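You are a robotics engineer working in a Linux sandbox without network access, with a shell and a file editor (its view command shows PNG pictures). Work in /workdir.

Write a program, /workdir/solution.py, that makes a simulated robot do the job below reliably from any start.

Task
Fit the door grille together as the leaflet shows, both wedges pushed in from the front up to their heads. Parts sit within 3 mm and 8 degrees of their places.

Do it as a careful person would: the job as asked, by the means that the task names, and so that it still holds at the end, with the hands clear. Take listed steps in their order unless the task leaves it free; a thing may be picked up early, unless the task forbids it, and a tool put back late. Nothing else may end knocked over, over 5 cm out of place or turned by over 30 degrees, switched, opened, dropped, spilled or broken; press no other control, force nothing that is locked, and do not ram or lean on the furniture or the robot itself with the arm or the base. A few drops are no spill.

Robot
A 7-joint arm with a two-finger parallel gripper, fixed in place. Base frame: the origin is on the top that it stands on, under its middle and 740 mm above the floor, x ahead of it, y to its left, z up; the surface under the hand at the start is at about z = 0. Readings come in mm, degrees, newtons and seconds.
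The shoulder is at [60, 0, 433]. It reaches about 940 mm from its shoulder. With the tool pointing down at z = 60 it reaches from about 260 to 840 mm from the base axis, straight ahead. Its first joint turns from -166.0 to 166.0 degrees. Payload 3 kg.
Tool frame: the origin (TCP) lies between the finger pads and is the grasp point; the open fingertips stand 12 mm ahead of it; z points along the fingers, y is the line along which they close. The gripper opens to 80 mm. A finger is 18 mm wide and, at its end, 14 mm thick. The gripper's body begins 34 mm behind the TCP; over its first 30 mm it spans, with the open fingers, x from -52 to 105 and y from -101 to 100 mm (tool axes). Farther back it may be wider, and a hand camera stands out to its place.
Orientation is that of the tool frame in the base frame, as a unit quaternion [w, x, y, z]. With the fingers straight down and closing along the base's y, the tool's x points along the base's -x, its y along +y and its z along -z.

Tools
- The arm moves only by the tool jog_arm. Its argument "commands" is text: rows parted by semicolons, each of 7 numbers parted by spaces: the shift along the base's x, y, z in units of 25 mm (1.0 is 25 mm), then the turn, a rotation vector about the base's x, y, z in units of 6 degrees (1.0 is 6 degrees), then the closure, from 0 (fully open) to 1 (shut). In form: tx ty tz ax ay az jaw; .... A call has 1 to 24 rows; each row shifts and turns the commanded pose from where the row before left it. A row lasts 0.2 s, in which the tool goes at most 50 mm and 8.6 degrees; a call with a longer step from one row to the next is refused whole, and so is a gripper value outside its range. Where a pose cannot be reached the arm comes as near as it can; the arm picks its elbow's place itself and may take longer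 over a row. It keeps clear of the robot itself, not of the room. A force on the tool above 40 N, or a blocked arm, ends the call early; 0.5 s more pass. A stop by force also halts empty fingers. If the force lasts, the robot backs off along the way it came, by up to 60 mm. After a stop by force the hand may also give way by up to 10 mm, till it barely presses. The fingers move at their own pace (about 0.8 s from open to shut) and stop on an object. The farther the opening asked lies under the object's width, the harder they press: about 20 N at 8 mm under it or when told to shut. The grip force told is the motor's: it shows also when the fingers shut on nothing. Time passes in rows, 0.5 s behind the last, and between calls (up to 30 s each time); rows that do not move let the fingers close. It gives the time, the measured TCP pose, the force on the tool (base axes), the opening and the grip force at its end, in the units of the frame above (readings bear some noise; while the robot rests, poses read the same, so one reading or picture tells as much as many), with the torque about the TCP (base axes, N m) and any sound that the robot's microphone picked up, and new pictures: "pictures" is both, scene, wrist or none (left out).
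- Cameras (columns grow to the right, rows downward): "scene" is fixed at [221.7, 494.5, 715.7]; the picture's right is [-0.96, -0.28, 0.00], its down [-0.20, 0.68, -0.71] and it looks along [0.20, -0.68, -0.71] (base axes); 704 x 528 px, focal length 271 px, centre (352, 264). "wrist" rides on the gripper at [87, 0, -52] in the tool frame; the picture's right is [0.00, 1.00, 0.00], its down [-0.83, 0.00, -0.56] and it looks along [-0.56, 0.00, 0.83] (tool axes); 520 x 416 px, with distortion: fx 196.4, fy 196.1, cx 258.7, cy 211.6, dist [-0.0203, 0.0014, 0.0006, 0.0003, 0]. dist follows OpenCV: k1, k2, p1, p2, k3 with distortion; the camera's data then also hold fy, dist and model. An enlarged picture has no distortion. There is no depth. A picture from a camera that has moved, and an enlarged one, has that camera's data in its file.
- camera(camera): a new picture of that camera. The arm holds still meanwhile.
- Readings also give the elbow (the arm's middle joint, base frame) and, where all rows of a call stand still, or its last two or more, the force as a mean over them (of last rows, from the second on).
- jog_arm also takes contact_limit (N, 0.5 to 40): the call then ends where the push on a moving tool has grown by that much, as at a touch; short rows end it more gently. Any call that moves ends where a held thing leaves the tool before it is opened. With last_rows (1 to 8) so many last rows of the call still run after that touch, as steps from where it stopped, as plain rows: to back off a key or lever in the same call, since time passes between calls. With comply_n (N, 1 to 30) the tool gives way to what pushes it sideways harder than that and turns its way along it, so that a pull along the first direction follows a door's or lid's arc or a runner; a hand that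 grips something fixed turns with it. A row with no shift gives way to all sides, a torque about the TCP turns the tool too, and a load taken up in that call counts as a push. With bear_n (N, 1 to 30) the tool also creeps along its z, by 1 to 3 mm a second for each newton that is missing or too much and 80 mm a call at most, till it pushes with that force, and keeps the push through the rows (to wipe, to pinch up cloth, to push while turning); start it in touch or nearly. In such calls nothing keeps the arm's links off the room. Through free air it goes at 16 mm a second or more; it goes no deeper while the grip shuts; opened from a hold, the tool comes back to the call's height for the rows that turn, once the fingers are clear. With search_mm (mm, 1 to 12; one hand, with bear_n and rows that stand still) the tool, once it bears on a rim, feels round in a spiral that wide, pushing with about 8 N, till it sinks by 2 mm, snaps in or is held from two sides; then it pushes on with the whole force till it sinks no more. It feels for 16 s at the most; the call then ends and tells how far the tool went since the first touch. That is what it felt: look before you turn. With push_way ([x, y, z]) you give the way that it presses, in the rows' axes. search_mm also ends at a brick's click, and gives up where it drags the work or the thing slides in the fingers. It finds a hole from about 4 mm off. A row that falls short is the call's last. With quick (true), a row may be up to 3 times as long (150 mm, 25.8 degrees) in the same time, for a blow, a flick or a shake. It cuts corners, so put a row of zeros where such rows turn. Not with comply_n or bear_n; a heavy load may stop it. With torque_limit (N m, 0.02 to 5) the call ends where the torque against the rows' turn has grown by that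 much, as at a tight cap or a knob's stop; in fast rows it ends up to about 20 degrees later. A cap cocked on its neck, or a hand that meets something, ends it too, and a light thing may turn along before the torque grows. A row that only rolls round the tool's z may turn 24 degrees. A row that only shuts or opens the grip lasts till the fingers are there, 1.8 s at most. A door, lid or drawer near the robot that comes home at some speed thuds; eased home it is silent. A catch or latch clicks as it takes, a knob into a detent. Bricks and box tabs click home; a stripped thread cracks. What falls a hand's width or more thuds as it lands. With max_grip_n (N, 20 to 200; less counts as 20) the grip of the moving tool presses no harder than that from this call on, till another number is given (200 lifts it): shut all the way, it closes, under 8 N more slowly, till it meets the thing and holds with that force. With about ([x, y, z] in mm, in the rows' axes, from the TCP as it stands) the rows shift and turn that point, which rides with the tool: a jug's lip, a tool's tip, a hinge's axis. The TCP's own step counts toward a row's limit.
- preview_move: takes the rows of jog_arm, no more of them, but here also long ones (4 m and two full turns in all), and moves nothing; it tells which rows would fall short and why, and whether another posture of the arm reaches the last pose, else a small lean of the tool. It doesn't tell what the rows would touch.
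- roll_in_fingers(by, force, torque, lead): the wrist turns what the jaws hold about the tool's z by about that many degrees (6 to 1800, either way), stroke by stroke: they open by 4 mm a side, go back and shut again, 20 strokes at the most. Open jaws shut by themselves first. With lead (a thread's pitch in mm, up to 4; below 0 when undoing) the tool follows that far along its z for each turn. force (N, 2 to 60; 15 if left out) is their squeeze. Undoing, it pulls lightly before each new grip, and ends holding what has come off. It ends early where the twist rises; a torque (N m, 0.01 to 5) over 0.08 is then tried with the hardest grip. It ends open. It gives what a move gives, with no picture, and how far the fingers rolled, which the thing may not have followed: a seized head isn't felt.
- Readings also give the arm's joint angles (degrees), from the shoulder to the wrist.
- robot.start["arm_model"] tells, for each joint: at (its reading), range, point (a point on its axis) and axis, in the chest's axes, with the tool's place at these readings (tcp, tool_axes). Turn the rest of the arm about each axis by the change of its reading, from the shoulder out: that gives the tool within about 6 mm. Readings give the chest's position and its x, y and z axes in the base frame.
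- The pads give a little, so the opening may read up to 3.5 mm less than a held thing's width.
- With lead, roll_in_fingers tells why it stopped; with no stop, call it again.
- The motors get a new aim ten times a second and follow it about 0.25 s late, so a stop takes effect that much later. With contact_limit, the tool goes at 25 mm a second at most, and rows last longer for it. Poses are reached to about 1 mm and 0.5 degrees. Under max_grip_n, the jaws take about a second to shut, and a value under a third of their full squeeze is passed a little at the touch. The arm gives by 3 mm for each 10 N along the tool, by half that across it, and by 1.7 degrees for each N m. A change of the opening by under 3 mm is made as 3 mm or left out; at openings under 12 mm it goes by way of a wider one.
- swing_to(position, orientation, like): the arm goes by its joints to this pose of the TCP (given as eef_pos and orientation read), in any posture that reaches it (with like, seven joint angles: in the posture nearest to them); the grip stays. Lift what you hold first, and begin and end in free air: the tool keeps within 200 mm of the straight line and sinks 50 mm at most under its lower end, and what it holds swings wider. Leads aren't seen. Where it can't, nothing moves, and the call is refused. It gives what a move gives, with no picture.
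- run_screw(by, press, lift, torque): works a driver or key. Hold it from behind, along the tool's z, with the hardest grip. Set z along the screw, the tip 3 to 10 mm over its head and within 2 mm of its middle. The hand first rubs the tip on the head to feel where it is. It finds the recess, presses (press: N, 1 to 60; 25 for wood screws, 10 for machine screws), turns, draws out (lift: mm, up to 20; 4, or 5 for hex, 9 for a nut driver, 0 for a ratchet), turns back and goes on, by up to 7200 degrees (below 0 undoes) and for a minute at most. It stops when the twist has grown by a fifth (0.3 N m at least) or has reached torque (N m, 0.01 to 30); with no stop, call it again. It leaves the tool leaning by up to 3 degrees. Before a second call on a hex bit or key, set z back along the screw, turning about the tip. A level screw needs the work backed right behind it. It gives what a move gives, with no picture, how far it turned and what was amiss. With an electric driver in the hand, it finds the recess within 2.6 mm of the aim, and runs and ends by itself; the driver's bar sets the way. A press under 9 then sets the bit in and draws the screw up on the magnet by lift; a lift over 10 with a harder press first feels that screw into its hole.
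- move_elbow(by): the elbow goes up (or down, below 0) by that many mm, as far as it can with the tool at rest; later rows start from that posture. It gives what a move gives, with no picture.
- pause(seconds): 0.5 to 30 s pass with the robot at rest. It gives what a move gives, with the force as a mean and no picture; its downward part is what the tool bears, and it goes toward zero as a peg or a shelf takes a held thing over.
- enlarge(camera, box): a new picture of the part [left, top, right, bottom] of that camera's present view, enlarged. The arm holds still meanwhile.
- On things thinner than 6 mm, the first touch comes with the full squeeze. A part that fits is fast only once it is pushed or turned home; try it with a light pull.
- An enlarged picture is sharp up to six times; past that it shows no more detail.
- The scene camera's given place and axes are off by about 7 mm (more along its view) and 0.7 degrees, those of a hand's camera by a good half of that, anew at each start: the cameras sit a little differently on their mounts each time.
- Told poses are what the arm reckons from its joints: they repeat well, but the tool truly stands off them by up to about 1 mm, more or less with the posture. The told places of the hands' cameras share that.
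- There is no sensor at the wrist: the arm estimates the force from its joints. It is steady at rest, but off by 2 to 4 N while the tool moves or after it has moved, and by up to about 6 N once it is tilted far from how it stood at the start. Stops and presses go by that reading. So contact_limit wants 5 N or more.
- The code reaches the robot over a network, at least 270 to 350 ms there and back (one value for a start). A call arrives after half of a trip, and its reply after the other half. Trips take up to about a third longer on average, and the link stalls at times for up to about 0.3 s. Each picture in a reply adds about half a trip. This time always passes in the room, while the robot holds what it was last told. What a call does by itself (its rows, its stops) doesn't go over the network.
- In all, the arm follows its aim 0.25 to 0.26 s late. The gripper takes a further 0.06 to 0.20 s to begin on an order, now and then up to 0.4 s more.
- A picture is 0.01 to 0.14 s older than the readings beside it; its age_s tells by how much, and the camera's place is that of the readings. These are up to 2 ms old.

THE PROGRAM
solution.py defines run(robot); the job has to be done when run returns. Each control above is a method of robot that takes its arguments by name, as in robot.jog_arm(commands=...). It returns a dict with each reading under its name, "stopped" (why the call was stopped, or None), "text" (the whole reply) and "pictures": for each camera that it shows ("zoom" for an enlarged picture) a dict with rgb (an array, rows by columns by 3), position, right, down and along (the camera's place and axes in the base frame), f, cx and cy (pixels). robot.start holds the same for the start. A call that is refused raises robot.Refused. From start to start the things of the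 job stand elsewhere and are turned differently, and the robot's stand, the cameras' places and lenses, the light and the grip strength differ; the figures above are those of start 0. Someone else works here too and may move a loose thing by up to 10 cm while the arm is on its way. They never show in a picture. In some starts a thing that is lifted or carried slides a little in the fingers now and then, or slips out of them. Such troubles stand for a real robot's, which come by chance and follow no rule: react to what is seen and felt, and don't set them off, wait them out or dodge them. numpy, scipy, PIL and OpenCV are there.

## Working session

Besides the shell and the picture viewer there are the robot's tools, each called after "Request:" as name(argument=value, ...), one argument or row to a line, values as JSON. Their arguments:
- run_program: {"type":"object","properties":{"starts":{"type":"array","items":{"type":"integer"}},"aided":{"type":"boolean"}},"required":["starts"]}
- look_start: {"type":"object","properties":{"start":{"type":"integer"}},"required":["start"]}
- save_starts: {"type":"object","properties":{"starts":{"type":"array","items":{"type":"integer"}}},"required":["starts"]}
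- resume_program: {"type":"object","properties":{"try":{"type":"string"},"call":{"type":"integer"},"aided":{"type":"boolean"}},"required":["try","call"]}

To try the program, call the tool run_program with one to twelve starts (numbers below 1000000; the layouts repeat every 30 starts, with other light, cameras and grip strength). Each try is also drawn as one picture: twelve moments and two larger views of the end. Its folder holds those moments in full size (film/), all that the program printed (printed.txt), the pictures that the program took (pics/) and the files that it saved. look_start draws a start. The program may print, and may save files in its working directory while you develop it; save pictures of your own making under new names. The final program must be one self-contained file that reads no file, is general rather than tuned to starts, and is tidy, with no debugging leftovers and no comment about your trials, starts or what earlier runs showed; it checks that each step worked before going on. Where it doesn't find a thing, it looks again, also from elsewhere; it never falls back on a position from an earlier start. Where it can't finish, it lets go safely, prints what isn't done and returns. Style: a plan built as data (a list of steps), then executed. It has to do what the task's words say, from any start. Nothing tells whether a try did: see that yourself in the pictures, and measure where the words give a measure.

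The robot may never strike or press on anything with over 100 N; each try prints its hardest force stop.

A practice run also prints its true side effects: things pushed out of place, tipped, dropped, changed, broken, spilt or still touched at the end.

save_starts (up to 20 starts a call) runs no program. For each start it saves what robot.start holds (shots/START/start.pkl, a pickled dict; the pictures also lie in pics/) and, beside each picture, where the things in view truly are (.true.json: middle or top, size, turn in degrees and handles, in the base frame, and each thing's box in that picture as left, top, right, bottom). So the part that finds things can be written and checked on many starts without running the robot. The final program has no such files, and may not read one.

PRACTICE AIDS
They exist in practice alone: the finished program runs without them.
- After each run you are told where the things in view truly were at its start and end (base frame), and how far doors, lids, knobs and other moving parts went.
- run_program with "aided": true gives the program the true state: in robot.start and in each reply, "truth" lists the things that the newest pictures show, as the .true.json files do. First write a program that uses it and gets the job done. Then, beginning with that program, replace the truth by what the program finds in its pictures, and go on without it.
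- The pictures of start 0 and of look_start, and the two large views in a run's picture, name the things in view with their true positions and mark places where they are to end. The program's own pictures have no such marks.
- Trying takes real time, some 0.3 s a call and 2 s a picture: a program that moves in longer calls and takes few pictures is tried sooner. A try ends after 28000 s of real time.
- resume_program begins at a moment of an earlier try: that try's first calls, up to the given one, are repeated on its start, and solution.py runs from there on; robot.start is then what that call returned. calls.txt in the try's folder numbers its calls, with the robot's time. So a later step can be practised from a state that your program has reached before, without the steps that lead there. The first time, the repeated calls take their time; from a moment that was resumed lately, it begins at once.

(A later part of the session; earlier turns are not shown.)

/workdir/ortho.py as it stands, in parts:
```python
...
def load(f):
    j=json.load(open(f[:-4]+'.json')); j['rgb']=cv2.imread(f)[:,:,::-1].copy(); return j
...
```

```bash
cd /workdir; cat src/c_vision.py; cat dev.py; cat dims.py; cat ortho.py; cat lib0.py
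```

```text
# ---------------------------------------------------------------------------
# Pictures and the fitting of shapes to them
# ---------------------------------------------------------------------------

@dataclass(eq=False)
class Thing:
    """A shape at a pose. slack is how far the pose may be off, along and about its own axes."""
    name: str
    shape: Shape
    pose: np.ndarray
    slack: tuple = (0, 0, 0, 0, 0, 0)

    def at(self, pose, slack=None):
        return Thing(self.name, self.shape, pose, self.slack if slack is None else slack)


@dataclass(eq=False)
class Mount:
    """How a camera truly sits, in the axes of its told place."""
    slack: tuple
    pose: np.ndarray = field(default_factory=lambda: np.eye(4))


class View:
    """A picture, freed from distortion, with its camera. hand lists what of the robot is in view."""

    def __init__(self, picture, mount, hand=()):
        rgb = np.ascontiguousarray(picture["rgb"])
        self.f = np.array([picture["f"], picture.get("fy", picture["f"])], float)
        self.c = np.array([picture["cx"], picture["cy"]], float) - PIXEL_ORIGIN
        if picture.get("dist") is not None:
            K = np.array([[self.f[0], 0, self.c[0]], [0, self.f[1], self.c[1]], [0, 0, 1]])
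            rgb = cv2.undistort(rgb, K, np.array(picture["dist"], float))
        self.rgb, self.mount, self.hand = rgb, mount, list(hand)
        self.size = np.array(rgb.shape[1::-1])
        self.told = shift(*picture["position"])
        self.told[:3, :3] = Rotation.from_matrix(
            np.array([picture["right"], picture["down"], picture["along"]], float).T).as_matrix()
        self.sag = Mount((0, 0, 0, 0, 0, 0))
        self.tone = np.log(cv2.GaussianBlur(rgb.astype(np.float32), (0, 0), 0.8) + 25)

    @property
    def pose(self):
        return self.told @ self.mount.pose @ self.sag.pose

    def project(self, points):
        local = apply(inv(self.pose), points)
        depth = np.maximum(local[..., 2:], 1e-3)
        return local[..., :2] / depth * self.f + self.c, depth[..., 0]

    def shows(self, pixels, margin=3):
        return ((pixels >= margin) & (pixels <= self.size - 1 - margin)).all(-1)

    def on_plane(self, pixels, z):
        rays = np.concatenate([(pixels - self.c) / self.f, np.ones_like(pixels[..., :1])], -1) @ self.pose[:3, :3].T
        return self.pose[:3, 3] + rays * ((z - self.pose[2, 3]) / np.minimum(rays[..., 2:], -1e-3))

    def hidden(self, points, things):
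        """Which points have a piece of one of these things between them and the camera."""
        out = np.zeros(len(points), bool)
        for thing in [*things, *self.hand]:
            back = inv(thing.pose)
            eye, ends = apply(back, self.pose[:3, 3]), apply(back, points)
            rays = unit(ends - eye)
            for corners, planes in thing.shape.pieces:
                middle = corners.mean(0)
                reach = np.linalg.norm(corners - middle, axis=1).max()
                near = np.flatnonzero(~out & (np.linalg.norm(np.cross(rays, middle - eye), axis=1) < reach))
                start = planes[:, :3] @ eye + planes[:, 3] + 0.3
                slope = (ends[near] - eye) @ planes[:, :3].T
                cut = -start / np.where(np.abs(slope) < 1e-9, 1e-9, slope)
                enter = np.where(slope < 0, cut, 0).max(1, initial=0)
                out[near] = enter < np.where(slope >= 0, cut, 1).min(1, initial=1)
        return out

    def contour(self, thing, others=(), spacing=5.0):
        """Evenly spread points on the edges of a thing that should show, with their directions.

        Both are in the thing's own frame; the third result tells which lie on its outline."""
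        a, b, n1, n2 = thing.shape.edges.transpose(1, 0, 2)
        to_eye = apply(inv(thing.pose), self.pose[:3, 3]) - a
        s1, s2 = (n1 * to_eye).sum(1), (n2 * to_eye).sum(1)
        rim = (s1 > 0) != (s2 > 0)
        bend = (n1 * n2).sum(1)
        live = np.flatnonzero(rim | ((s1 > 0) & ((bend < 0.87) | (bend > 1.0005))))
        sight = unit(to_eye[live])
        length = np.linalg.norm(np.cross(b[live] - a[live], sight), axis=1)
        length *= self.f[0] / np.linalg.norm(to_eye[live] - (b[live] - a[live]) / 2, axis=1)
        ends = np.cumsum(length)
        along = np.arange(spacing / 2, length.sum(), spacing)
        k = np.minimum(np.searchsorted(ends, along), len(live) - 1)
        part, k = 1 - (ends[k] - along) / length[k], live[k]
        points = a[k] + (b[k] - a[k]) * part[:, None]
        world = apply(thing.pose, points)
        keep = np.flatnonzero(self.shows(self.project(world)[0]))
        keep = keep[~self.hidden(world[keep], [thing, *others])]
        self.last_samples = k[keep], part[keep]
        return points[keep], unit(b[k] - a[k])[keep], rim[k][keep]

    def across(self, points, directions):
        """Pixels of points on edges, and the picture's unit vectors across those edges."""
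        pixels = self.project(points)[0]
        along = unit(self.project(points + 0.1 * directions)[0] - pixels)
        return pixels, along[:, ::-1] * (1, -1)

    def nearest_edges(self, pixels, normals, reach):
        """Looks along each normal for the best edge: its offset in pixels and its strength (0 to 1)."""
        n = int(np.clip(np.ceil(np.max(reach)), 2, 40))
        steps = np.arange(-n - 2, n + 3)
        line = pixels[:, None] + normals[:, None] * steps[:, None]
        beside = (normals[:, ::-1] * (1.5, -1.5))[:, None]
        profile = sum(cv2.remap(self.tone, (line + k * beside).astype(np.float32), None, cv2.INTER_LINEAR,
                                borderMode=cv2.BORDER_REPLICATE) for k in (-1, 0, 1)) / 3
        slope = np.linalg.norm(profile[:, 2:] - profile[:, :-2], axis=2)
        left, mid, right = slope[:, :-2], slope[:, 1:-1], slope[:, 2:]
        offset = steps[2:-2] + 0.5 * (right - left) / np.maximum(2 * mid - left - right, 1e-6)
        strength = ((mid > left) & (mid >= right)) * mid ** 2 / (mid ** 2 + EDGE_CONTRAST ** 2)
        best = np.argmax(strength * np.exp(-2 * (offset / np.reshape(reach, (-1, 1))) ** 2), 1)
        rows = np.arange(len(best))
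        return offset[rows, best].clip(-n, n), strength[rows, best]


PIXEL_ORIGIN = 0.5
EDGE_CONTRAST = 0.06


def match(view, thing, others, reach_mm, spacing=5.0):
    """Pairs a thing's edges with a picture's: points, gradients, offsets (pixels) and weights."""
    points, directions, _ = view.contour(thing, others, spacing)
    if not len(points):
        return None
    points = apply(thing.pose, points)
    pixels, normals = view.across(points, directions @ thing.pose[:3, :3].T)
    local = apply(inv(view.pose), points)
    scale = view.f[0] / local[:, 2]
    reach = np.maximum(reach_mm * scale, 1.5)
    offset, strength = view.nearest_edges(pixels, normals, reach)
    gradient = np.c_[normals, -(normals * local[:, :2]).sum(1) / local[:, 2]] * scale[:, None]
    weight = strength * np.maximum(1 - (offset / reach) ** 2, 0) ** 2
    return points, gradient @ view.pose[:3, :3].T, offset, weight


def jacobian(pose, points, gradient):
    """How the offsets change as a frame shifts along and turns about its own axes."""
    R = pose[:3, :3]
    return np.c_[gradient @ R, np.cross(points - pose[:3, 3], gradient) @ R * math.pi / 180]


def fit(things, views, others=(), mounts=(), reaches=(3, 2, 1.5, 1, 0.7, 0.5, 0.5), spacing=5.0):
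    """Moves things, and the mounts given, within their slack until their edges lie on the pictures'."""
    free = [*things, *mounts]
    column = {id(item): 6 * i for i, item in enumerate(free)}
    origins = [item.pose for item in free]
    stiffness = 1 / np.maximum(np.concatenate([item.slack for item in free]), 1e-4) ** 2
    for reach in reaches:
        H = np.diag(stiffness)
        g = -stiffness * np.concatenate([twist(inv(o) @ item.pose) for o, item in zip(origins, free)])
        for view in views:
            for thing in things:
                found = match(view, thing, [t for t in (*things, *others) if t is not thing], reach, spacing)
                if found is None:
                    continue
                points, gradient, offset, weight = found
                J = np.zeros((len(points), len(g)))
                J[:, column[id(thing)]:][:, :6] = jacobian(thing.pose, points, gradient)
                for mount in (view.mount, view.sag):
                    if id(mount) in column:
                        J[:, column[id(mount)]:][:, :6] = -jacobian(view.pose, points, gradient)
                H += J.T @ (J * weight[:, None])
                g += J.T @ (offset * weight)
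        for item, step in zip(free, np.linalg.solve(H, g).reshape(-1, 6)):
            item.pose = item.pose @ untwist(step)
    return np.sqrt(np.diag(np.linalg.inv(H))).reshape(-1, 6)
import json,glob,sys,pickle,time
exec(open('/workdir/src/a_geom.py').read()); exec(open('/workdir/src/c_vision.py').read())
from ortho import load,tile,ortho
np.set_printoptions(precision=2,suppress=True,linewidth=160)
def overlay(view,things,gain=1.5,sc=1,spacing=3,others=()):
    im=np.clip(255*(view.rgb[:,:,::-1]/255.*gain)**0.8,0,255).astype('u1')
    im=cv2.resize(im,None,fx=sc,fy=sc,interpolation=cv2.INTER_CUBIC)
    for t in things:
        P,D,r=view.contour(t,[o for o in (*things,*others) if o is not t],spacing/sc)
        px=(view.project(apply(t.pose,P))[0]+0.5)*sc-0.5
        for p in px: im[int(round(p[1])),int(round(p[0]))]=(0,255,0)
    return im
def label(im,s):
    cv2.putText(im,str(s),(5,18),0,0.55,(0,255,255),1); return im
from dev import *
WOOD=DARK=GREY=COPPER=BRASS=RED=0
def frame(d):
    s=Shape().box(d['pl'],d['pw'],0,d['ph'],WOOD).box(d['bl'],d['bw'],d['ph'],d['bh'],DARK)
    for k in (-1,1):
        x=k*d['px']
        s.box(d['rl'],d['rw'],d['ph'],d['rh'],RED,x=k*(d['bl']+d['rl'])/2)
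        s.loft([rect(d['a1'],d['a1'],d['bh'],x),rect(d['a1'],d['a1'],d['z1'],x),rect(d['a2'],d['a2'],d['z1'],x),rect(d['a2'],d['a2'],d['z2'],x),
                rect(d['a3'],d['b3'],d['z2'],x),rect(d['a3'],d['b3'],d['z3'],x),rect(d['a4'],d['b4'],d['z4'],x)],DARK)
        for sg,w,z0,z1 in ((-1,'sw','s0','s1'),(1,'tw','t0','t1')):
            y=sg*d['b3']/2
            s.outline([(x-d[w]/2,y,d[z0]),(x+d[w]/2,y,d[z0]),(x+d[w]/2,y,d[z1]),(x-d[w]/2,y,d[z1])],sg*Y)
    for k in (-1,0,1): s.outline(circle(d['hd'],d['bh'],k*d['hx']),Z)
    return s
FR=dict(pl=300,pw=70,ph=10,bl=236,bw=30,bh=34,px=102,rl=12,rw=24,rh=26,a1=18,z1=116,a2=14,z2=162,a3=14,b3=8,z3=190,a4=6,b4=3,z4=198,sw=6,s0=169,s1=182,tw=6,t0=172,t1=182,hd=11,hx=51)
def slotted(d):
    s=Shape().box(236,24,0,8,GREY)
    for k in (-1,1):
        s.outline(rect(d['qx'],d['qy'],8,k*d['px']),Z)
        for j in (0.5,1.5): s.outline(rect(d['sx'],d['sy'],8,k*j*d['hx']),Z)
    for k in (-1,0,1): s.outline(circle(d['hd'],8,k*d['hx']),Z)
    return s
SL=dict(qx=15.6,qy=15.6,px=102,sx=11.5,sy=7,hx=51,hd=11.5)
def cap(d):
    s=Shape().box(236,28,0,8,GREY)
    for k in (-1,1): s.outline(rect(d['qx'],d['qy'],8,k*d['px']),Z)
    for k in (-1,0,1): s.outline(circle(d['hd'],8,k*d['hx']),Z)
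    return s
CP=dict(qx=15.6,qy=9.6,px=102,hx=51,hd=11.5)
def rack(d): return Shape().box(d['l'],d['w'],0,d['h'],WOOD)
RK=dict(l=150,w=36,h=30); TR=dict(l=120,w=96,h=14)
def beaded(d):
    return Shape().turned([(d['d1'],d['z0']),(d['d1'],d['z0']+4),(d['d2'],d['z1']),(d['d2'],d['z2']),(d['d3'],d['z3']),(d['d3'],d['z4']),(d['d2'],d['z5']),(d['d2'],d['z6']),(d['d1'],d['z7']),(d['d1'],d['z8']),(d['d4'],d['z8']),(d['d4'],d['z9']),(d['d5'],d['z10'])],GREY)
BD=dict(d1=16,z0=22,z1=31,d2=12,z2=51,d3=21,z3=58,z4=64,z5=71,z6=92,z7=96,z8=100,d4=10,z9=166,d5=3,z10=174)
def twisted(d):
    return Shape().box(d['a'],d['a'],22,28,DARK).turned([(15,28),(15,94)],DARK,edged=False).box(d['a'],d['a'],94,d['z8'],DARK).turned([(d['d4'],d['z8']),(d['d4'],d['z9']),(d['d5'],d['z10'])],DARK)
TW=dict(a=11,z8=100,d4=10,z9=166,d5=3,z10=174)
def ring(d):
    at=shift(z=d['zc'])@turn(X,90)
    s=Shape().turned([(d['D']-2,-d['t']/2),(d['D'],-d['t']/2+1),(d['D'],d['t']/2-1),(d['D']-2,d['t']/2)],COPPER,at=at).box(d['fx'],d['fy'],d['f0'],d['f1'],COPPER)
    for k in (-1,1): s.outline(circle(d['d'],k*d['t']/2),k*Z,at)
    return s
RG=dict(zc=26.5,D=37,t=8,fx=18,fy=10,f0=7,f1=10,d=28)
def wedge(d):
    at=turn(X,-90)  # local z -> +y ; local y -> -z
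    r=lambda w,z0,z1,y: rect(w,z1-z0,y,0,-(z0+z1)/2)
    return Shape().box(12,d['hl'],0,19,BRASS,y=-25+d['hl']/2).loft([r(d['w'],d['z0'],d['z1'],-25+d['hl']),r(d['w'],d['z0'],d['z2'],d['y2']),r(d['w3'],d['z3'],d['z4'],25)],BRASS,at=at)
WG=dict(hl=20,w=4.5,z0=0.3,z1=12,z2=8,y2=21,w3=2.5,z3=2,z4=6)
def bud(d): return Shape().turned([(d['d0'],0),(d['d0'],d['z0']),(d['d1'],d['z0']),(d['d2'],d['z2']),(d['d3'],d['z3']),(d['d4'],d['z4']),(d['d5'],d['z5']),(d['d6'],d['z6']),(d['d7'],44)],GREY)
BU=dict(d0=18,z0=18,d1=15,d2=10,z2=22,d3=16,z3=25,d4=19,z4=29,d5=16,z5=35,d6=10,z6=41,d7=3.5)
def ball(d):
    a=np.radians(np.arange(-60,90,15))
    return Shape().turned([(d['d0'],0),(d['d0'],d['z0']),(d['d1'],d['z0'])]+[(d['D']*np.cos(t),d['zc']+d['D']/2*np.sin(t)) for t in a]+[(1,d['zc']+d['D']/2)],BRASS)
BA=dict(d0=18,z0=18,d1=15,D=22,zc=32)
def dimfit(items,views,mounts,reaches,dslack=1.0,others=()):
    things=[t for t,f,d in items]; free=[*things,*mounts]; col={id(x):6*i for i,x in enumerate(free)}; n=6*len(free)
    dcol={}; 
    for t,f,d in items:
        if id(d) not in dcol: dcol[id(d)]=(n,d,dict(d)); n+=len(d)
    org=[x.pose for x in free]
    st=np.r_[1/np.maximum(np.concatenate([x.slack for x in free]),1e-4)**2,np.full(n-6*len(free),1/dslack**2)]
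    for reach in reaches:
        H=np.diag(st); g=-st*np.concatenate([twist(inv(o)@x.pose) for o,x in zip(org,free)]+[[d[k]-d0[k] for k in d] for c,d,d0 in dcol.values()])
        dE={}
        for t,f,d in items:
            t.shape=f(d)
            if id(d) not in dE: dE[id(d)]=np.array([(f({**d,k:d[k]+0.01}).edges[:,:2]-t.shape.edges[:,:2])/0.01 for k in d])
        ss=sw=0
        for v in views:
            for t,f,d in items:
                r=match(v,t,[o for o in (*things,*others) if o is not t],reach)
                if r is None: continue
                P,G,off,w=r; k,part=v.last_samples
                J=np.zeros((len(P),n)); J[:,col[id(t)]:][:,:6]=jacobian(t.pose,P,G)
                for m in (v.mount,v.sag):
                    if id(m) in col: J[:,col[id(m)]:][:,:6]=-jacobian(v.pose,P,G)
                e=dE[id(d)][:,k]; dp=(e[:,:,0]*(1-part[:,None])+e[:,:,1]*part[:,None])@t.pose[:3,:3].T
                J[:,dcol[id(d)][0]:][:,:len(d)]=(dp*G).sum(2).T
                H+=J.T@(J*w[:,None]); g+=J.T@(off*w); ss+=(w*off**2).sum(); sw+=w.sum()
        s=np.linalg.solve(H,g)
        for x in free: x.pose=x.pose@untwist(s[col[id(x)]:][:6])
        for c,d,d0 in dcol.values():
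            for i,k in enumerate(d): d[k]+=s[c+i]
    print('rms',(ss/sw)**.5,sw)
    for t,f,d in items: t.shape=f(d)
def pd(d): return ' '.join(f'{k}={v:.2f}' for k,v in d.items())
def fingers(tool,w):
    out=[]
    for k in (-1,1):
        s=Shape().loft([rect(24,28,-36,0,k*(w/2+14)),rect(20,16,-10,0,k*(w/2+7.5)),rect(19,15,13,0,k*(w/2+7))],0)
        out.append(Thing('finger',s,tool))
    out.append(Thing('body',Shape().box(64,200,-90,-34,0),tool))
    return out
CAM=shift(87,0,-52); CAM[:3,:3]=Rotation.from_matrix(np.array([[0,1,0],[-0.8257,0,-0.5641],[-0.5641,0,0.8257]]).T).as_matrix()
def getviews(pat,mount,w=80):
    vs=[]
    for f in sorted(glob.glob(pat)):
        j=load(f); v=View(j,mount); v.name=f[5:8]+'/'+f.split('/')[-1][:-4]
        if abs(j['position'][1]-494.5)<0.05 and abs(j['position'][2]-715.7)<0.05: continue
        v.hand=fingers(v.told@inv(CAM),w); vs.append(v)
    return vs
import json,cv2,numpy as np,sys
def load(f):
    j=json.load(open(f[:-4]+'.json')); j['rgb']=cv2.imread(f)[:,:,::-1].copy(); return j
def proj(j,P):
    R=np.array([j['right'],j['down'],j['along']]); q=(P-np.array(j['position']))@R.T
    x,y=q[...,0]/q[...,2],q[...,1]/q[...,2]
    if 'dist' in j:
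        k1,k2,p1,p2,k3=j['dist']; r2=x*x+y*y; s=1+k1*r2+k2*r2*r2
        x,y=x*s+2*p1*x*y+p2*(r2+2*x*x),y*s+p1*(r2+2*y*y)+2*p2*x*y
    return j['f']*x+j['cx'],j.get('fy',j['f'])*y+j['cy']
def ortho(f,ax,val,ra,rb,s=6,g=10,gain=1.6):
    j=load(f) if isinstance(f,str) else f
    a=np.arange(ra[0],ra[1],1/s); b=np.arange(rb[1],rb[0],-1/s); A,B=np.meshgrid(a,b); V=np.full_like(A,val)
    P=np.stack({'z':(A,B,V),'y':(A,V,B),'x':(V,A,B)}[ax],-1)
    u,v=proj(j,P); im=cv2.remap(j['rgb'][:,:,::-1].copy(),u.astype('f4'),v.astype('f4'),cv2.INTER_CUBIC)
    im=np.clip(255*(im/255.*gain)**0.8,0,255).astype('u1'); o=im.copy()
    for x in np.arange(np.ceil(ra[0]/g)*g,ra[1],g):
        X=int(round((x-ra[0])*s)); cv2.line(o,(X,0),(X,len(b)),(0,255,0),1); 
    for y in np.arange(np.ceil(rb[0]/g)*g,rb[1],g):
        Y=int(round((rb[1]-y)*s)); cv2.line(o,(0,Y),(len(a),Y),(0,255,0),1)
    im=cv2.addWeighted(im,0.75,o,0.25,0)
    for x in np.arange(np.ceil(ra[0]/g)*g,ra[1],g): cv2.putText(im,str(int(x)),(int((x-ra[0])*s)+1,10),0,0.38,(0,255,255))
    for y in np.arange(np.ceil(rb[0]/g)*g,rb[1],g): cv2.putText(im,str(int(y)),(1,int((rb[1]-y)*s)-1),0,0.38,(0,255,255))
    return im
def tile(ims,nc,out='pics/t.png'):
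    H=max(i.shape[0] for i in ims); W=max(i.shape[1] for i in ims); T=[]
    for i in ims:
        t=np.zeros((H,W,3),'u1'); t[:i.shape[0],:i.shape[1]]=i; T.append(t)
    while len(T)%nc: T.append(np.zeros((H,W,3),'u1'))
    cv2.imwrite(out,np.vstack([np.hstack(T[i:i+nc]) for i in range(0,len(T),nc)]))
import numpy as np, math
from scipy.spatial.transform import Rotation as Rot
def qR(q): return Rot.from_quat([q[1],q[2],q[3],q[0]]).as_matrix()
def Rq(R):
    q=Rot.from_matrix(R).as_quat(); return [float(q[3]),float(q[0]),float(q[1]),float(q[2])]
def rz(a): return Rot.from_euler('z',a,degrees=True).as_matrix()
def ry(a): return Rot.from_euler('y',a,degrees=True).as_matrix()
def rx(a): return Rot.from_euler('x',a,degrees=True).as_matrix()
DOWN=np.diag([-1.,1,-1])
class A:
    def __init__(s,robot):
        s.r=robot; s.last=robot.start; s.p=np.array(s.last['eef_pos'],float); s.R=qR(s.last['orientation']); s.jaw=0
    def go(s,p,R=None,jaw=None,step=40,astep=8,**kw):
        p=np.array(p,float); R=s.R if R is None else R
        if jaw is not None: s.jaw=jaw
        d=p-s.p; w=Rot.from_matrix(R@s.R.T).as_rotvec(degrees=True)
        n=max(1,math.ceil(np.linalg.norm(d)/step),math.ceil(np.linalg.norm(w)/astep))
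        row=' '.join(f'{v:.5f}' for v in [*(d/n/25),*(w/n/6),s.jaw])
        while n>0:
            k=min(n,24); n-=k
            s.last=s.r.jog_arm(commands=';'.join([row]*k),**kw)
            if s.last['stopped']: break
        s.p=p; s.R=R
        print(np.round(p,1), s.last['text'].replace('\n',' | '))
        return s.last
CAMP=np.array([87.,0,-52]); CAMR=np.array([[0,1,0],[-0.8257,0,-0.5641],[-0.5641,0,0.8257]])
def zoom(a,pt,size,cam='wrist'):
    pt=np.array(pt,float)
    if cam=='wrist':
        R=qR(a.last['orientation']); c=np.array(a.last['eef_pos'])+R@CAMP; q=CAMR@R.T@(pt-c); f,cx,cy,W,H=196.4,258.7,211.6,520,416
    else:
        P=a.r.start['pictures']['scene']; q=np.array([P['right'],P['down'],P['along']])@(pt-P['position']); f,cx,cy,W,H=P['f'],P['cx'],P['cy'],704,528
    u,v=f*q[0]/q[2]+cx,f*q[1]/q[2]+cy; h=f*size/q[2]/2
    hv=h*H/W
    box=[max(0,u-h),max(0,v-hv),min(W,u+h),min(H,v+hv)]
    return a.r.enlarge(camera=cam,box=[int(round(b)) for b in box])
def aim(pt,dist,az,tilt=0):
    R=rz(az)@ry(-tilt)@DOWN
    al=R@CAMR[2]
    return np.array(pt,float)-al*dist-R@CAMP,R
```

View /workdir/start0/pics/000_scene.png

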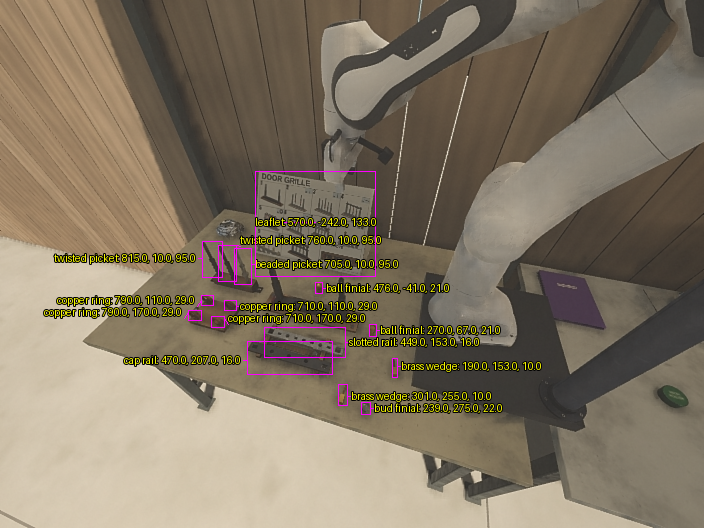

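View /workdir/start0/pics/000_wrist.png

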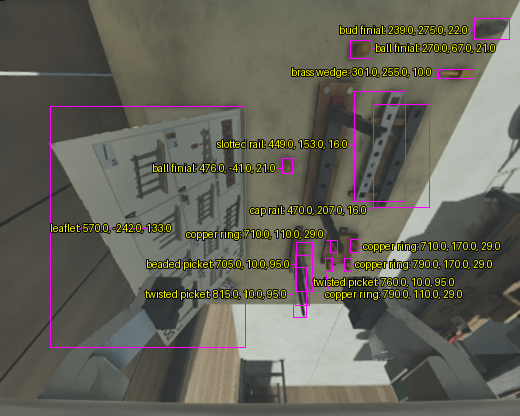

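```bash
cd /workdir; cat tr.py mont.py tile.py; python tr.py 0 2; ls shots/0 shots/0/pics; python -c "
import pickle
s=pickle.load(open('shots/0/start.pkl','rb'))
for k,v in s.items():
    if k!='pictures': print(k,':',v)
for k,v in s['pictures'].items(): print(k,{a:b for a,b in v.items() if a!='rgb'})
"; cat shots/0/pics/*scene.true.json | head -60
```

```text
import json,pickle,sys
for s in range(int(sys.argv[1]),int(sys.argv[2])):
    d=pickle.load(open(f'shots/{s}/start.pkl','rb'))
    t=json.load(open(f'shots/{s}/pics/000_scene.true.json'))['things']
    p=d['pictures']['scene']
    print('==',s,d['eef_pos'],d['orientation'],d['chest position'],'cam',p['position'],p['along'],p['f'],p['rgb'].shape)
    print('   ', '; '.join(f"{x['name']} {[int(v) for v in x['centre']]} {int(x['yaw'])}" for x in sorted(t,key=lambda x:x['name'])))
import pickle,numpy as np,cv2,sys
ims=[]
a,b=int(sys.argv[1]),int(sys.argv[2])
for s in range(a,b):
    d=pickle.load(open(f'shots/{s}/start.pkl','rb'))
    im=d['pictures']['scene']['rgb'][:,:,::-1].copy()
    cv2.putText(im,str(s),(10,30),0,1,(0,255,255),2)
    ims.append(im)
rows=[np.hstack(ims[i:i+3]) for i in range(0,len(ims),3)]
cv2.imwrite(sys.argv[3],np.vstack(rows))
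import sys,cv2,numpy as np
out=sys.argv[1]; nc=int(sys.argv[2]); fs=sys.argv[3:]
ims=[cv2.imread(f) for f in fs]
H=max(i.shape[0] for i in ims); W=max(i.shape[1] for i in ims)
T=[]
for f,i in zip(fs,ims):
    t=np.zeros((H,W,3),np.uint8); t[:i.shape[0],:i.shape[1]]=i
    cv2.putText(t,f.split('/')[-1][:-4],(5,18),0,0.55,(0,255,255),1); T.append(t)
while len(T)%nc: T.append(np.zeros((H,W,3),np.uint8))
cv2.imwrite(out,np.vstack([np.hstack(T[i:i+nc]) for i in range(0,len(T),nc)]))
== 0 [397.9, -101.3, 394.9] [0.001, 0.002, 1.0, 0.0] [-0.0, -0.1, 433.2] cam [221.7 494.5 715.7] [ 0.2    -0.679  -0.7063] 270.7 (528, 704, 3)
    ball finial [476, -41, 21] 157; ball finial [270, 67, 21] 71; beaded picket [705, 10, 95] -180; brass wedge [301, 255, 10] 179; brass wedge [190, 153, 10] -168; bud finial [239, 275, 22] -32; cap rail [470, 207, 16] 180; copper ring [790, 170, 29] 180; copper ring [790, 110, 29] 180; copper ring [710, 170, 29] 180; copper ring [710, 110, 29] 180; leaflet [570, -242, 133] 179; slotted rail [449, 153, 16] 179; twisted picket [815, 10, 95] 180; twisted picket [760, 10, 95] 180
== 1 [414.4, -252.4, 367.9] [0.0, 0.0, 1.0, -0.001] [0.0, -0.2, 433.0] cam [223.5 494.9 716.2] [ 0.435  -0.6284 -0.6449] 307.2 (528, 704, 3)
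    ball finial [235, -68, 21] 138; ball finial [366, -68, 21] -97; beaded picket [705, 10, 95] -180; brass wedge [281, 209, 10] 151; brass wedge [276, 60, 10] 164; bud finial [524, -90, 22] 32; cap rail [470, 207, 16] 180; copper ring [790, 170, 29] 180; copper ring [790, 110, 29] 180; copper ring [710, 170, 29] 180; copper ring [710, 110, 29] 180; leaflet [444, -260, 133] 178; slotted rail [447, 146, 16] 175; twisted picket [815, 10, 95] 180; twisted picket [760, 10, 95] 180
shots/0:
pics
start.pkl

shots/0/pics:
000_scene.json
000_scene.png
000_scene.true.json
000_wrist.json
000_wrist.png
000_wrist.true.json
stopped : None
text : time_s: 0.0
eef_pos: [397.9, -101.3, 394.9]
orientation: [0.001, 0.002, 1.0, 0.0]
ft_force: [0.0, 0.0, 0.0]
moment: [0.0, 0.0, 0.0]
grip_width: 80.0
grip_force: 0.1
joint angles: [-14.3, -32.9, -2.4, 156.1, -1.5, 56.6, -15.3]
elbow: [-40.1, 22.0, 742.9]
chest position: [-0.0, -0.1, 433.2]
chest axes: [[1.0, 0.0, 0.0], [0.0, 1.0, 0.0], [0.0, 0.0, 1.0]]
time_s : 0.0
eef_pos : [397.9, -101.3, 394.9]
orientation : [0.001, 0.002, 1.0, 0.0]
ft_force : [0.0, 0.0, 0.0]
moment : [0.0, 0.0, 0.0]
grip_width : 80.0
grip_force : 0.1
joint angles : [-14.3, -32.9, -2.4, 156.1, -1.5, 56.6, -15.3]
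elbow : [-40.1, 22.0, 742.9]
chest position : [-0.0, -0.1, 433.2]
chest axes : [[1.0, 0.0, 0.0], [0.0, 1.0, 0.0], [0.0, 0.0, 1.0]]
arm_model : {'at': [-14.31, -32.88, -2.37, 156.09, -1.49, 56.65, -15.34], 'range': [[-164.0, 164.0], [-99.0, 99.0], [-164.0, 164.0], [6.0, 174.0], [-164.0, 164.0], [-33.0, 179.0], [-209.0, 119.0]], 'point': [[60.0, 0.0, 0.0], [60.0, 0.0, 0.0], [-106.2, 42.4, 265.4], [-40.0, 22.0, 310.2], [312.6, -77.8, 168.7], [312.6, -77.8, 168.7], [397.6, -101.3, 61.9]], 'axis': [[0.0, 0.0, 1.0], [0.2472, 0.969, 0.0], [-0.526, 0.1342, 0.8398], [0.2807, 0.9595, 0.0225], [0.8062, -0.223, -0.548], [0.2671, 0.9637, 0.0008], [0.0023, 0.0002, -1.0]], 'slides': [False, False, False, False, False, False, False], 'tcp': [397.9, -101.3, -38.1], 'tool_axes': [[-1.0, 0.0026, -0.0023], [0.0026, 1.0, 0.0002], [0.0023, 0.0002, -1.0]]}
scene {'position': array([221.7, 494.5, 715.7]), 'right': array([-0.9593, -0.2825,  0.    ]), 'down': array([-0.1995,  0.6776, -0.7079]), 'along': array([ 0.2   , -0.679 , -0.7063]), 'f': 270.7, 'cx': 352.0, 'cy': 264.0, 'age_s': 0.033}
wrist {'position': array([ 311.7, -101.4,  446.8]), 'right': array([0.0016, 1.    , 0.0016]), 'down': array([ 0.8257, -0.0023,  0.5641]), 'along': array([ 5.641e-01,  4.000e-04, -8.257e-01]), 'f': 196.4, 'cx': 258.7, 'cy': 211.6, 'fy': 196.1, 'dist': array([-0.0203,  0.0014,  0.0006,  0.0003,  0.    ]), 'model': 'radial', 'age_s': 0.04}
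{"time_s": 0.0, "things": [{"name": "twisted picket", "centre": [815.0, 10.0, 95.0], "size": [15.0, 15.0, 174.0], "yaw": 180.0, "tilt": 0, "foot_top_z": [8.0, 182.0], "box": [202, 241, 222, 277]}, {"name": "ball finial", "centre": [476.0, -41.0, 21.0], "size": [22.0, 22.0, 43.0], "yaw": 157.0, "tilt": 0, "foot_top_z": [0.0, 43.0], "box": [315, 282, 322, 293]}, {"name": "beaded picket", "centre": [705.0, 10.0, 95.0], "size": [21.0, 21.0, 174.0], "yaw": -180.0, "tilt": 0, "foot_top_z": [8.0, 182.0], "box": [234, 248, 251, 284]}, {"name": "bud finial", "centre": [239.0, 275.0, 22.0], "size": [19.0, 19.0, 44.0], "yaw": -32.0, "tilt": 0, "foot_top_z": [0.0, 44.0], "box": [361, 402, 370, 414]}, {"name": "twisted picket", "centre": [760.0, 10.0, 95.0], "size": [15.0, 15.0, 174.0], "yaw": 180.0, "tilt": 0, "foot_top_z": [8.0, 182.0], "box": [218, 245, 236, 281]}, {"name": "ball finial", "centre": [270.0, 67.0, 21.0], "size": [22.0, 22.0, 43.0], "yaw": 71.0, "tilt": 0, "foot_top_z": [0.0, 43.0], "box": [369, 324, 376, 336]}, {"name": "copper ring", "centre": [790.0, 170.0, 29.0], "size": [37.0, 10.0, 45.0], "yaw": 180.0, "tilt": 0, "foot_top_z": [7.0, 52.0], "box": [188, 310, 201, 320]}, {"name": "copper ring", "centre": [790.0, 110.0, 29.0], "size": [37.0, 10.0, 45.0], "yaw": 180.0, "tilt": 0, "foot_top_z": [7.0, 52.0], "box": [201, 295, 213, 305]}, {"name": "copper ring", "centre": [710.0, 170.0, 29.0], "size": [37.0, 10.0, 45.0], "yaw": 180.0, "tilt": 0, "foot_top_z": [7.0, 52.0], "box": [211, 316, 224, 327]}, {"name": "copper ring", "centre": [710.0, 110.0, 29.0], "size": [37.0, 10.0, 45.0], "yaw": 180.0, "tilt": 0, "foot_top_z": [7.0, 52.0], "box": [224, 300, 236, 310]}, {"name": "slotted rail", "centre": [449.0, 153.0, 16.0], "size": [236.0, 24.0, 8.0], "yaw": 179.0, "tilt":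 0, "foot_top_z": [12.0, 20.0], "box": [264, 327, 345, 357]}, {"name": "cap rail", "centre": [470.0, 207.0, 16.0], "size": [236.0, 28.0, 8.0], "yaw": 180.0, "tilt": 0, "foot_top_z": [12.0, 20.0], "box": [247, 341, 332, 374]}, {"name": "brass wedge", "centre": [301.0, 255.0, 10.0], "size": [12.0, 50.0, 19.0], "yaw": 179.0, "tilt": 0, "foot_top_z": [0.0, 19.0], "box": [338, 384, 347, 405]}, {"name": "brass wedge", "centre": [190.0, 153.0, 10.0], "size": [12.0, 50.0, 19.0], "yaw": -168.0, "tilt": 0, "foot_top_z": [0.0, 19.0], "box": [392, 358, 397, 377]}, {"name": "leaflet", "centre": [570.0, -242.0, 133.0], "size": [420.0, 193.0, 265.0], "yaw": 179.0, "tilt": 0, "foot_top_z": [0.0, 265.0], "box": [255, 171, 375, 276]}]}
```

```bash
cd /workdir; python tr.py 0 20 | sed 's/copper ring/ring/g; s/twisted picket/tw/g; s/beaded picket/bd/g; s/brass wedge/WG/g; s/ball finial/BA/g; s/bud finial/BU/g' | cut -c1-700; ls runs/*/pics | head -100
```

```text
== 0 [397.9, -101.3, 394.9] [0.001, 0.002, 1.0, 0.0] [-0.0, -0.1, 433.2] cam [221.7 494.5 715.7] [ 0.2    -0.679  -0.7063] 270.7 (528, 704, 3)
    BA [476, -41, 21] 157; BA [270, 67, 21] 71; bd [705, 10, 95] -180; WG [301, 255, 10] 179; WG [190, 153, 10] -168; BU [239, 275, 22] -32; cap rail [470, 207, 16] 180; ring [790, 170, 29] 180; ring [790, 110, 29] 180; ring [710, 170, 29] 180; ring [710, 110, 29] 180; leaflet [570, -242, 133] 179; slotted rail [449, 153, 16] 179; tw [815, 10, 95] 180; tw [760, 10, 95] 180
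== 1 [414.4, -252.4, 367.9] [0.0, 0.0, 1.0, -0.001] [0.0, -0.2, 433.0] cam [223.5 494.9 716.2] [ 0.435  -0.6284 -0.6449] 307.2 (528, 704, 3)
    BA [235, -68, 21] 138; BA [366, -68, 21] -97; bd [705, 10, 95] -180; WG [281, 209, 10] 151; WG [276, 60, 10] 164; BU [524, -90, 22] 32; cap rail [470, 207, 16] 180; ring [790, 170, 29] 180; ring [790, 110, 29] 180; ring [710, 170, 29] 180; ring [710, 110, 29] 180; leaflet [444, -260, 133] 178; slotted rail [447, 146, 16] 175; tw [815, 10, 95] 180; tw [760, 10, 95] 180
== 2 [276.3, -374.4, 333.9] [0.0, 0.0, 1.0, 0.0] [0.1, 0.2, 433.2] cam [ 53.2 493.4 718.3] [ 0.3889 -0.8132 -0.4329] 324.1 (528, 704, 3)
    BA [535, -258, 21] -45; BA [367, -284, 21] 134; bd [705, -190, 95] -180; WG [417, 69, 10] -42; WG [208, -76, 10] 164; BU [286, -76, 22] -146; cap rail [470, 7, 16] 180; ring [790, -30, 29] 180; ring [790, -90, 29] 180; ring [710, -30, 29] 180; ring [710, -90, 29] 180; dust mask [-5, -440, 32] 171; leaflet [539, -423, 133] -179; slotted rail [483, -88, 11] 178; tw [815, -190, 95] 180; tw [760, -190, 95] 180
== 3 [-24.3, -404.9, 332.2] [-0.001, 0.0, 1.0, -0.001] [-0.0, 0.1, 433.0] cam [ 217.2 -648.2  714. ] [-0.3478  0.2186 -0.9117] 317.2 (528, 704, 3)
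    BA [96, -269, 21] 143; BA [-22, -296, 21] -168; bd [10, -705, 95] 90; WG [222, -220, 10] 99; WG [236, -271, 10] 59; BU [-10, -392, 22] 40; cap rail [207, -470, 16] 90; ring [170, -790, 29] 90; ring [110, -790, 29] 90; ring [170, -710, 29] 90; ring [110, -710, 29] 90; leaflet [-242, -528, 133] 97; slotted rail [128, -447, 16] 88; tw [10, -815, 95] 90; tw [10, -760, 95] 90
== 4 [423.0, -49.9, 423.8] [0.0, 0.0, 1.0, 0.0] [0.1, -0.1, 433.1] cam [224.1 494.5 716.9] [ 0.5004 -0.6754 -0.5417] 283.6 (528, 704, 3)
    BA [405, -102, 21] 116; BA [361, 63, 21] -52; bd [705, -190, 95] -180; WG [278, -62, 10] -156; WG [193, 53, 10] 162; BU [199, -262, 22] -11; cap rail [470, 7, 16] 180; ring [790, -30, 29] 180; ring [790, -90, 29] 180; ring [710, -30, 29] 180; ring [710, -90, 29] 180; slotted rail [450, -48, 16] -179; tw [815, -190, 95] 180; tw [760, -190, 95] 180
== 5 [387.0, -282.6, 387.2] [-0.001, 0.0, 1.0, 0.0] [0.1, -0.1, 432.8] cam [  53.9 -647.4  714.7] [ 0.4761  0.3213 -0.8186] 272.1 (528, 704, 3)
    BA [150, -516, 21] -57; BA [192, -117, 21] -92; bd [364, -633, 95] 135; WG [161, -191, 10] 109; WG [172, -77, 10] 144; BU [52, -292, 22] 74; cap rail [337, -327, 16] 135; ring [537, -580, 29] 135; ring [495, -622, 29] 135; ring [481, -523, 29] 135; ring [438, -566, 29] 135; slotted rail [303, -387, 16] 139; tw [442, -711, 95] 135; tw [403, -672, 95] 135
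== 6 [484.5, 233.9, 415.1] [0.0, 0.0, 1.0, 0.0] [0.1, -0.1, 432.9] cam [ 56.  646.5 557.1] [ 0.7342 -0.4297 -0.5257] 329.7 (528, 704, 3)
    BA [466, -28, 21] 75; BA [265, 70, 21] -158; bd [705, 10, 95] -180; WG [217, 105, 10] 173; WG [223, 227, 10] 156; BU [333, 283, 22] 76; cap rail [470, 207, 16] 180; ring [790, 170, 29] 180; ring [790, 110, 29] 180; ring [710, 170, 29] 180; ring [710, 110, 29] 180; slotted rail [484, 116, 11] -180; tw [815, 10, 95] 180; tw [760, 10, 95] 180
== 7 [480.6, -31.0, 403.8] [0.0, 0.0, 1.0, 0.0] [0.1, 0.1, 433.0] cam [222.9 643.7 717.1] [ 0.3573 -0.7675 -0.5322] 268.5 (528, 704, 3)
    BA [469, -10, 21] -39; BA [176, 7, 21] 178; bd [705, 10, 95] -180; WG [309, 203, 10] 148; WG [199, 196, 10] -174; BU [274, 19, 22] -63; cap rail [470, 207, 16] 180; ring [790, 170, 29] 180; ring [790, 110, 29] 180; ring [710, 170, 29] 180; ring [710, 110, 29] 180; leaflet [585, -186, 133] 175; slotted rail [414, 117, 11] -179; tw [815, 10, 95] 180; tw [760, 10, 95] 180
== 8 [349.1, 368.9, 436.0] [-0.001, -0.001, 1.0, -0.001] [-0.0, 0.1, 432.9] cam [ 56.6 648.1 557.5] [ 0.8069 -0.2362 -0.5413] 267.3 (528, 704, 3)
    BA [248, 360, 21] 134; BA [161, 267, 21] 139; bd [633, 364, 95] -135; WG [236, 106, 10] -140; WG [271, 152, 10] -119; BU [438, 286, 22] 90; cap rail [327, 337, 16] -135; ring [580, 537, 29] -135; ring [622, 495, 29] -135; ring [523, 481, 29] -135; ring [566, 438, 29] -135; slotted rail [372, 294, 16] -135; tw [711, 442, 95] -135; tw [672, 403, 95] -135
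== 9 [81.3, -451.7, 348.7] [0.0, -0.001, 1.0, 0.0] [-0.0, 0.1, 432.8] cam [399.1 492.8 558.1] [-0.1143 -0.8777 -0.4654] 350.9 (528, 704, 3)
    BA [423, -154, 21] -145; BA [50, -277, 21] -30; bd [435, -562, 95] 135; WG [355, -127, 10] -12; WG [207, -169, 10] 112; BU [277, -67, 22] -84; cap rail [408, -257, 16] 135; ring [608, -509, 29] 135; ring [566, -551, 29] 135; ring [552, -452, 29] 135; ring [509, -495, 29] 135; leaflet [21, -487, 133] 130; slotted rail [353, -338, 10] 134; tw [513, -640, 95] 135; tw [474, -601, 95] 135
== 10 [432.8, -114.2, 363.0] [-0.001, -0.002, 1.0, 0.0] [-0.0, -0.1, 432.9] cam [401.6 493.8 556.3] [ 0.1872 -0.7584 -0.6244] 325.3 (528, 704, 3)
    BA [386, -92, 21] -19; BA [255, -2, 21] -86; bd [705, 10, 95] -180; WG [305, 158, 10] 159; WG [298, 249, 10] -147; BU [427, -33, 22] 20; cap rail [470, 207, 16] 180; ring [790, 170, 29] 180; ring [790, 110, 29] 180; ring [710, 170, 29] 180; ring [710, 110, 29] 180; leaflet [543, -246, 133] 177; slotted rail [488, 152, 16] -180; tw [815, 10, 95] 180; tw [760, 10, 95] 180
== 11 [-28.5, -462.4, 350.6] [0.0, -0.001, 1.0, 0.0] [-0.1, 0.0, 432.9] cam [ 218.9 -647.6  713.7] [-0.1335  0.2928 -0.9468] 295.4 (528, 704, 3)
    BA [200, -212, 21] 120; BA [23, -395, 21] -98; bd [364, -633, 95] 135; WG [166, -177, 10] 122; WG [21, -189, 10] 152; BU [21, -332, 22] 124; cap rail [337, -327, 16] 135; ring [538, -580, 29] 135; ring [495, -622, 29] 135; ring [481, -523, 29] 135; ring [439, -566, 29] 135; leaflet [2, -621, 133] 141; slotted rail [276, -368, 16] 145; tw [442, -710, 95] 135; tw [403, -672, 95] 135
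== 12 [513.7, -116.1, 385.1] [-0.001, 0.0, 1.0, 0.0] [0.1, 0.1, 433.0] cam [219.1 644.1 715.9] [-0.1043 -0.7276 -0.678 ] 317.6 (528, 704, 3)
    BA [276, -82, 21] -29; BA [253, 111, 21] 162; bd [655, -40, 95] 180; WG [209, 178, 10] 177; WG [252, 173, 10] -141; BU [390, -53, 22] -164; cap rail [420, 157, 16] 180; ring [740, 120, 29] 180; ring [740, 60, 29] 180; ring [660, 120, 29] 180; ring [660, 60, 29] 180; leaflet [305, -265, 133] -167; slotted rail [419, 79, 16] -179; tw [765, -40, 95] 180; tw [710, -40, 95] 180
== 13 [409.0, 149.7, 432.8] [0.0, 0.0, 1.0, 0.0] [0.1, 0.2, 432.9] cam [ 54.9 644.3 558.2] [ 0.5948 -0.699  -0.397 ] 294.8 (528, 704, 3)
    BA [260, -120, 21] -140; BA [270, 2, 21] 145; bd [705, 10, 95] -180; WG [294, 152, 10] 167; WG [203, 234, 10] -175; BU [295, 240, 22] -165; cap rail [470, 207, 16] 180; ring [790, 170, 29] 180; ring [790, 110, 29] 180; ring [710, 170, 29] 180; ring [710, 110, 29] 180; slotted rail [497, 139, 16] -167; tw [815, 10, 95] 180; tw [760, 10, 95] 180
== 14 [42.1, 409.1, 377.9] [0.0, -0.001, 1.0, 0.0] [0.1, -0.2, 433.0] cam [220.2 497.4 713.7] [ 0.0222 -0.3214 -0.9467] 337.4 (528, 704, 3)
    BA [372, 219, 21] -3; BA [210, 102, 21] 85; bd [562, 435, 95] -135; WG [119, 278, 10] -171; WG [167, 146, 10] -98; BU [334, 135, 22] -62; cap rail [257, 408, 16] -135; ring [509, 608, 29] -135; ring [552, 566, 29] -135; ring [453, 551, 29] -135; ring [495, 509, 29] -135; slotted rail [294, 341, 16] -131; tw [640, 513, 95] -135; tw [601, 474, 95] -135
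== 15 [356.6, 417.2, 410.8] [0.0, 0.0, 1.0, 0.0] [0.0, 0.0, 433.0] cam [ 54.3 641.8 557.3] [ 0.4278 -0.807  -0.407 ] 326.0 (528, 704, 3)
    BA [232, -86, 21] -44; BA [379, -61, 21] -36; bd [705, 10, 95] -180; WG [237, 252, 10] 143; WG [218, 159, 10] 162; BU [489, -74, 22] -44; cap rail [470, 207, 16] 180; ring [790, 170, 29] 180; ring [790, 110, 29] 180; ring [710, 170, 29] 180; ring [710, 110, 29] 180; slotted rail [399, 126, 15] -176; tw [815, 10, 95] 180; tw [760, 10, 95] 180
== 16 [353.5, -334.6, 420.5] [0.0, 0.0, 1.0, 0.0] [-0.0, 0.2, 432.9] cam [  54.9 -645.6  556.6] [ 0.5992  0.5421 -0.5891] 284.3 (528, 704, 3)
    BA [315, -212, 21] -65; BA [212, -129, 21] 31; bd [364, -633, 95] 135; WG [39, -223, 10] 107; WG [148, -216, 10] 105; BU [103, -420, 22] 10; cap rail [334, -330, 16] 137; ring [538, -580, 29] 135; ring [495, -622, 29] 135; ring [481, -523, 29] 135; ring [439, -566, 29] 135; slotted rail [234, -353, 10] 141; tw [442, -710, 95] 135; tw [403, -672, 95] 135
== 17 [389.0, -379.8, 400.1] [0.0, -0.001, 1.0, -0.001] [0.1, -0.1, 433.1] cam [ 400.3 -646.7  713.9] [ 0.0321  0.4034 -0.9145] 352.2 (528, 704, 3)
    BA [99, -257, 21] -141; BA [106, -486, 21] -148; bd [364, -633, 95] 135; WG [61, -218, 10] 165; WG [231, -190, 10] 132; BU [283, -196, 22] 75; cap rail [337, -327, 16] 135; ring [538, -580, 29] 135; ring [495, -622, 29] 135; ring [481, -523, 29] 135; ring [439, -566, 29] 135; slotted rail [269, -361, 16] 130; tw [442, -710, 95] 135; tw [403, -672, 95] 135
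== 18 [54.1, -420.0, 379.9] [0.0, 0.0, 1.0, 0.0] [-0.0, 0.0, 433.0] cam [ 396.8 -648.4  714. ] [-0.3884  0.1999 -0.8995] 275.7 (528, 704, 3)
    BA [119, -453, 21] -141; BA [113, -211, 21] -107; bd [364, -633, 95] 135; WG [242, -204, 10] 103; WG [34, -158, 10] 104; BU [10, -301, 22] 110; cap rail [334, -332, 16] 133; ring [538, -580, 29] 135; ring [495, -622, 29] 135; ring [481, -523, 29] 135; ring [439, -566, 29] 135; leaflet [8, -592, 133] 149; slotted rail [292, -372, 16] 135; tw [442, -710, 95] 135; tw [403, -672, 95] 135
== 19 [120.9, -489.0, 376.6] [0.0, -0.001, 1.0, 0.0] [0.0, 0.1, 433.0] cam [ 396.9 -649.7  713.8] [-0.3791  0.0415 -0.9244] 266.3 (528, 704, 3)
    BA [219, -568, 21] 33; BA [-45, -200, 21] 55; bd [364, -633, 95] 135; WG [219, -221, 10] 131; WG [175, -80, 10] 112; BU [185, -329, 22] -97; cap rail [337, -327, 16] 135; ring [538, -580, 29] 135; ring [495, -622, 29] 135; ring [481, -523, 29] 135; ring [439, -566, 29] 135; leaflet [-32, -602, 133] 134; slotted rail [292, -372, 16] 135; tw [442, -710, 95] 135; tw [403, -672, 95] 135
runs/002_start0/pics:
000_scene.json
000_scene.png
000_wrist.json
000_wrist.png
001_zoom.json
001_zoom.png
002_zoom.json
002_zoom.png
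003_zoom.json
003_zoom.png
004_zoom.json
004_zoom.png

runs/003_start0/pics:
000_scene.json
000_scene.png
000_wrist.json
000_wrist.png
001_zoom.json
001_zoom.png
002_zoom.json
002_zoom.png
003_zoom.json
003_zoom.png
004_zoom.json
004_zoom.png
005_zoom.json
005_zoom.png
006_zoom.json
006_zoom.png
009_scene.json
009_scene.png
009_wrist.json
009_wrist.png
010_zoom.json
010_zoom.png
011_zoom.json
011_zoom.png
012_zoom.json
012_zoom.png
013_zoom.json
013_zoom.png
014_zoom.json
014_zoom.png
015_zoom.json
015_zoom.png
016_zoom.json
016_zoom.png
017_zoom.json
017_zoom.png
018_zoom.json
018_zoom.png

runs/004_start0/pics:
000_scene.json
000_scene.png
000_wrist.json
000_wrist.png
003_wrist.json
003_wrist.png
007_wrist.json
007_wrist.png
011_wrist.json
011_wrist.png
015_wrist.json
015_wrist.png
016_zoom.json
016_zoom.png
017_zoom.json
017_zoom.png
018_zoom.json
018_zoom.png
019_zoom.json
019_zoom.png
020_zoom.json
020_zoom.png
021_zoom.json
021_zoom.png
022_zoom.json
022_zoom.png
026_wrist.json
026_wrist.png
027_zoom.json
027_zoom.png
028_zoom.json
028_zoom.png
029_zoom.json
029_zoom.png
030_zoom.json
030_zoom.png
031_zoom.json
031_zoom.png
032_zoom.json
032_zoom.png
036_wrist.json
036_wrist.png
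037_zoom.json
037_zoom.png
038_zoom.json
```

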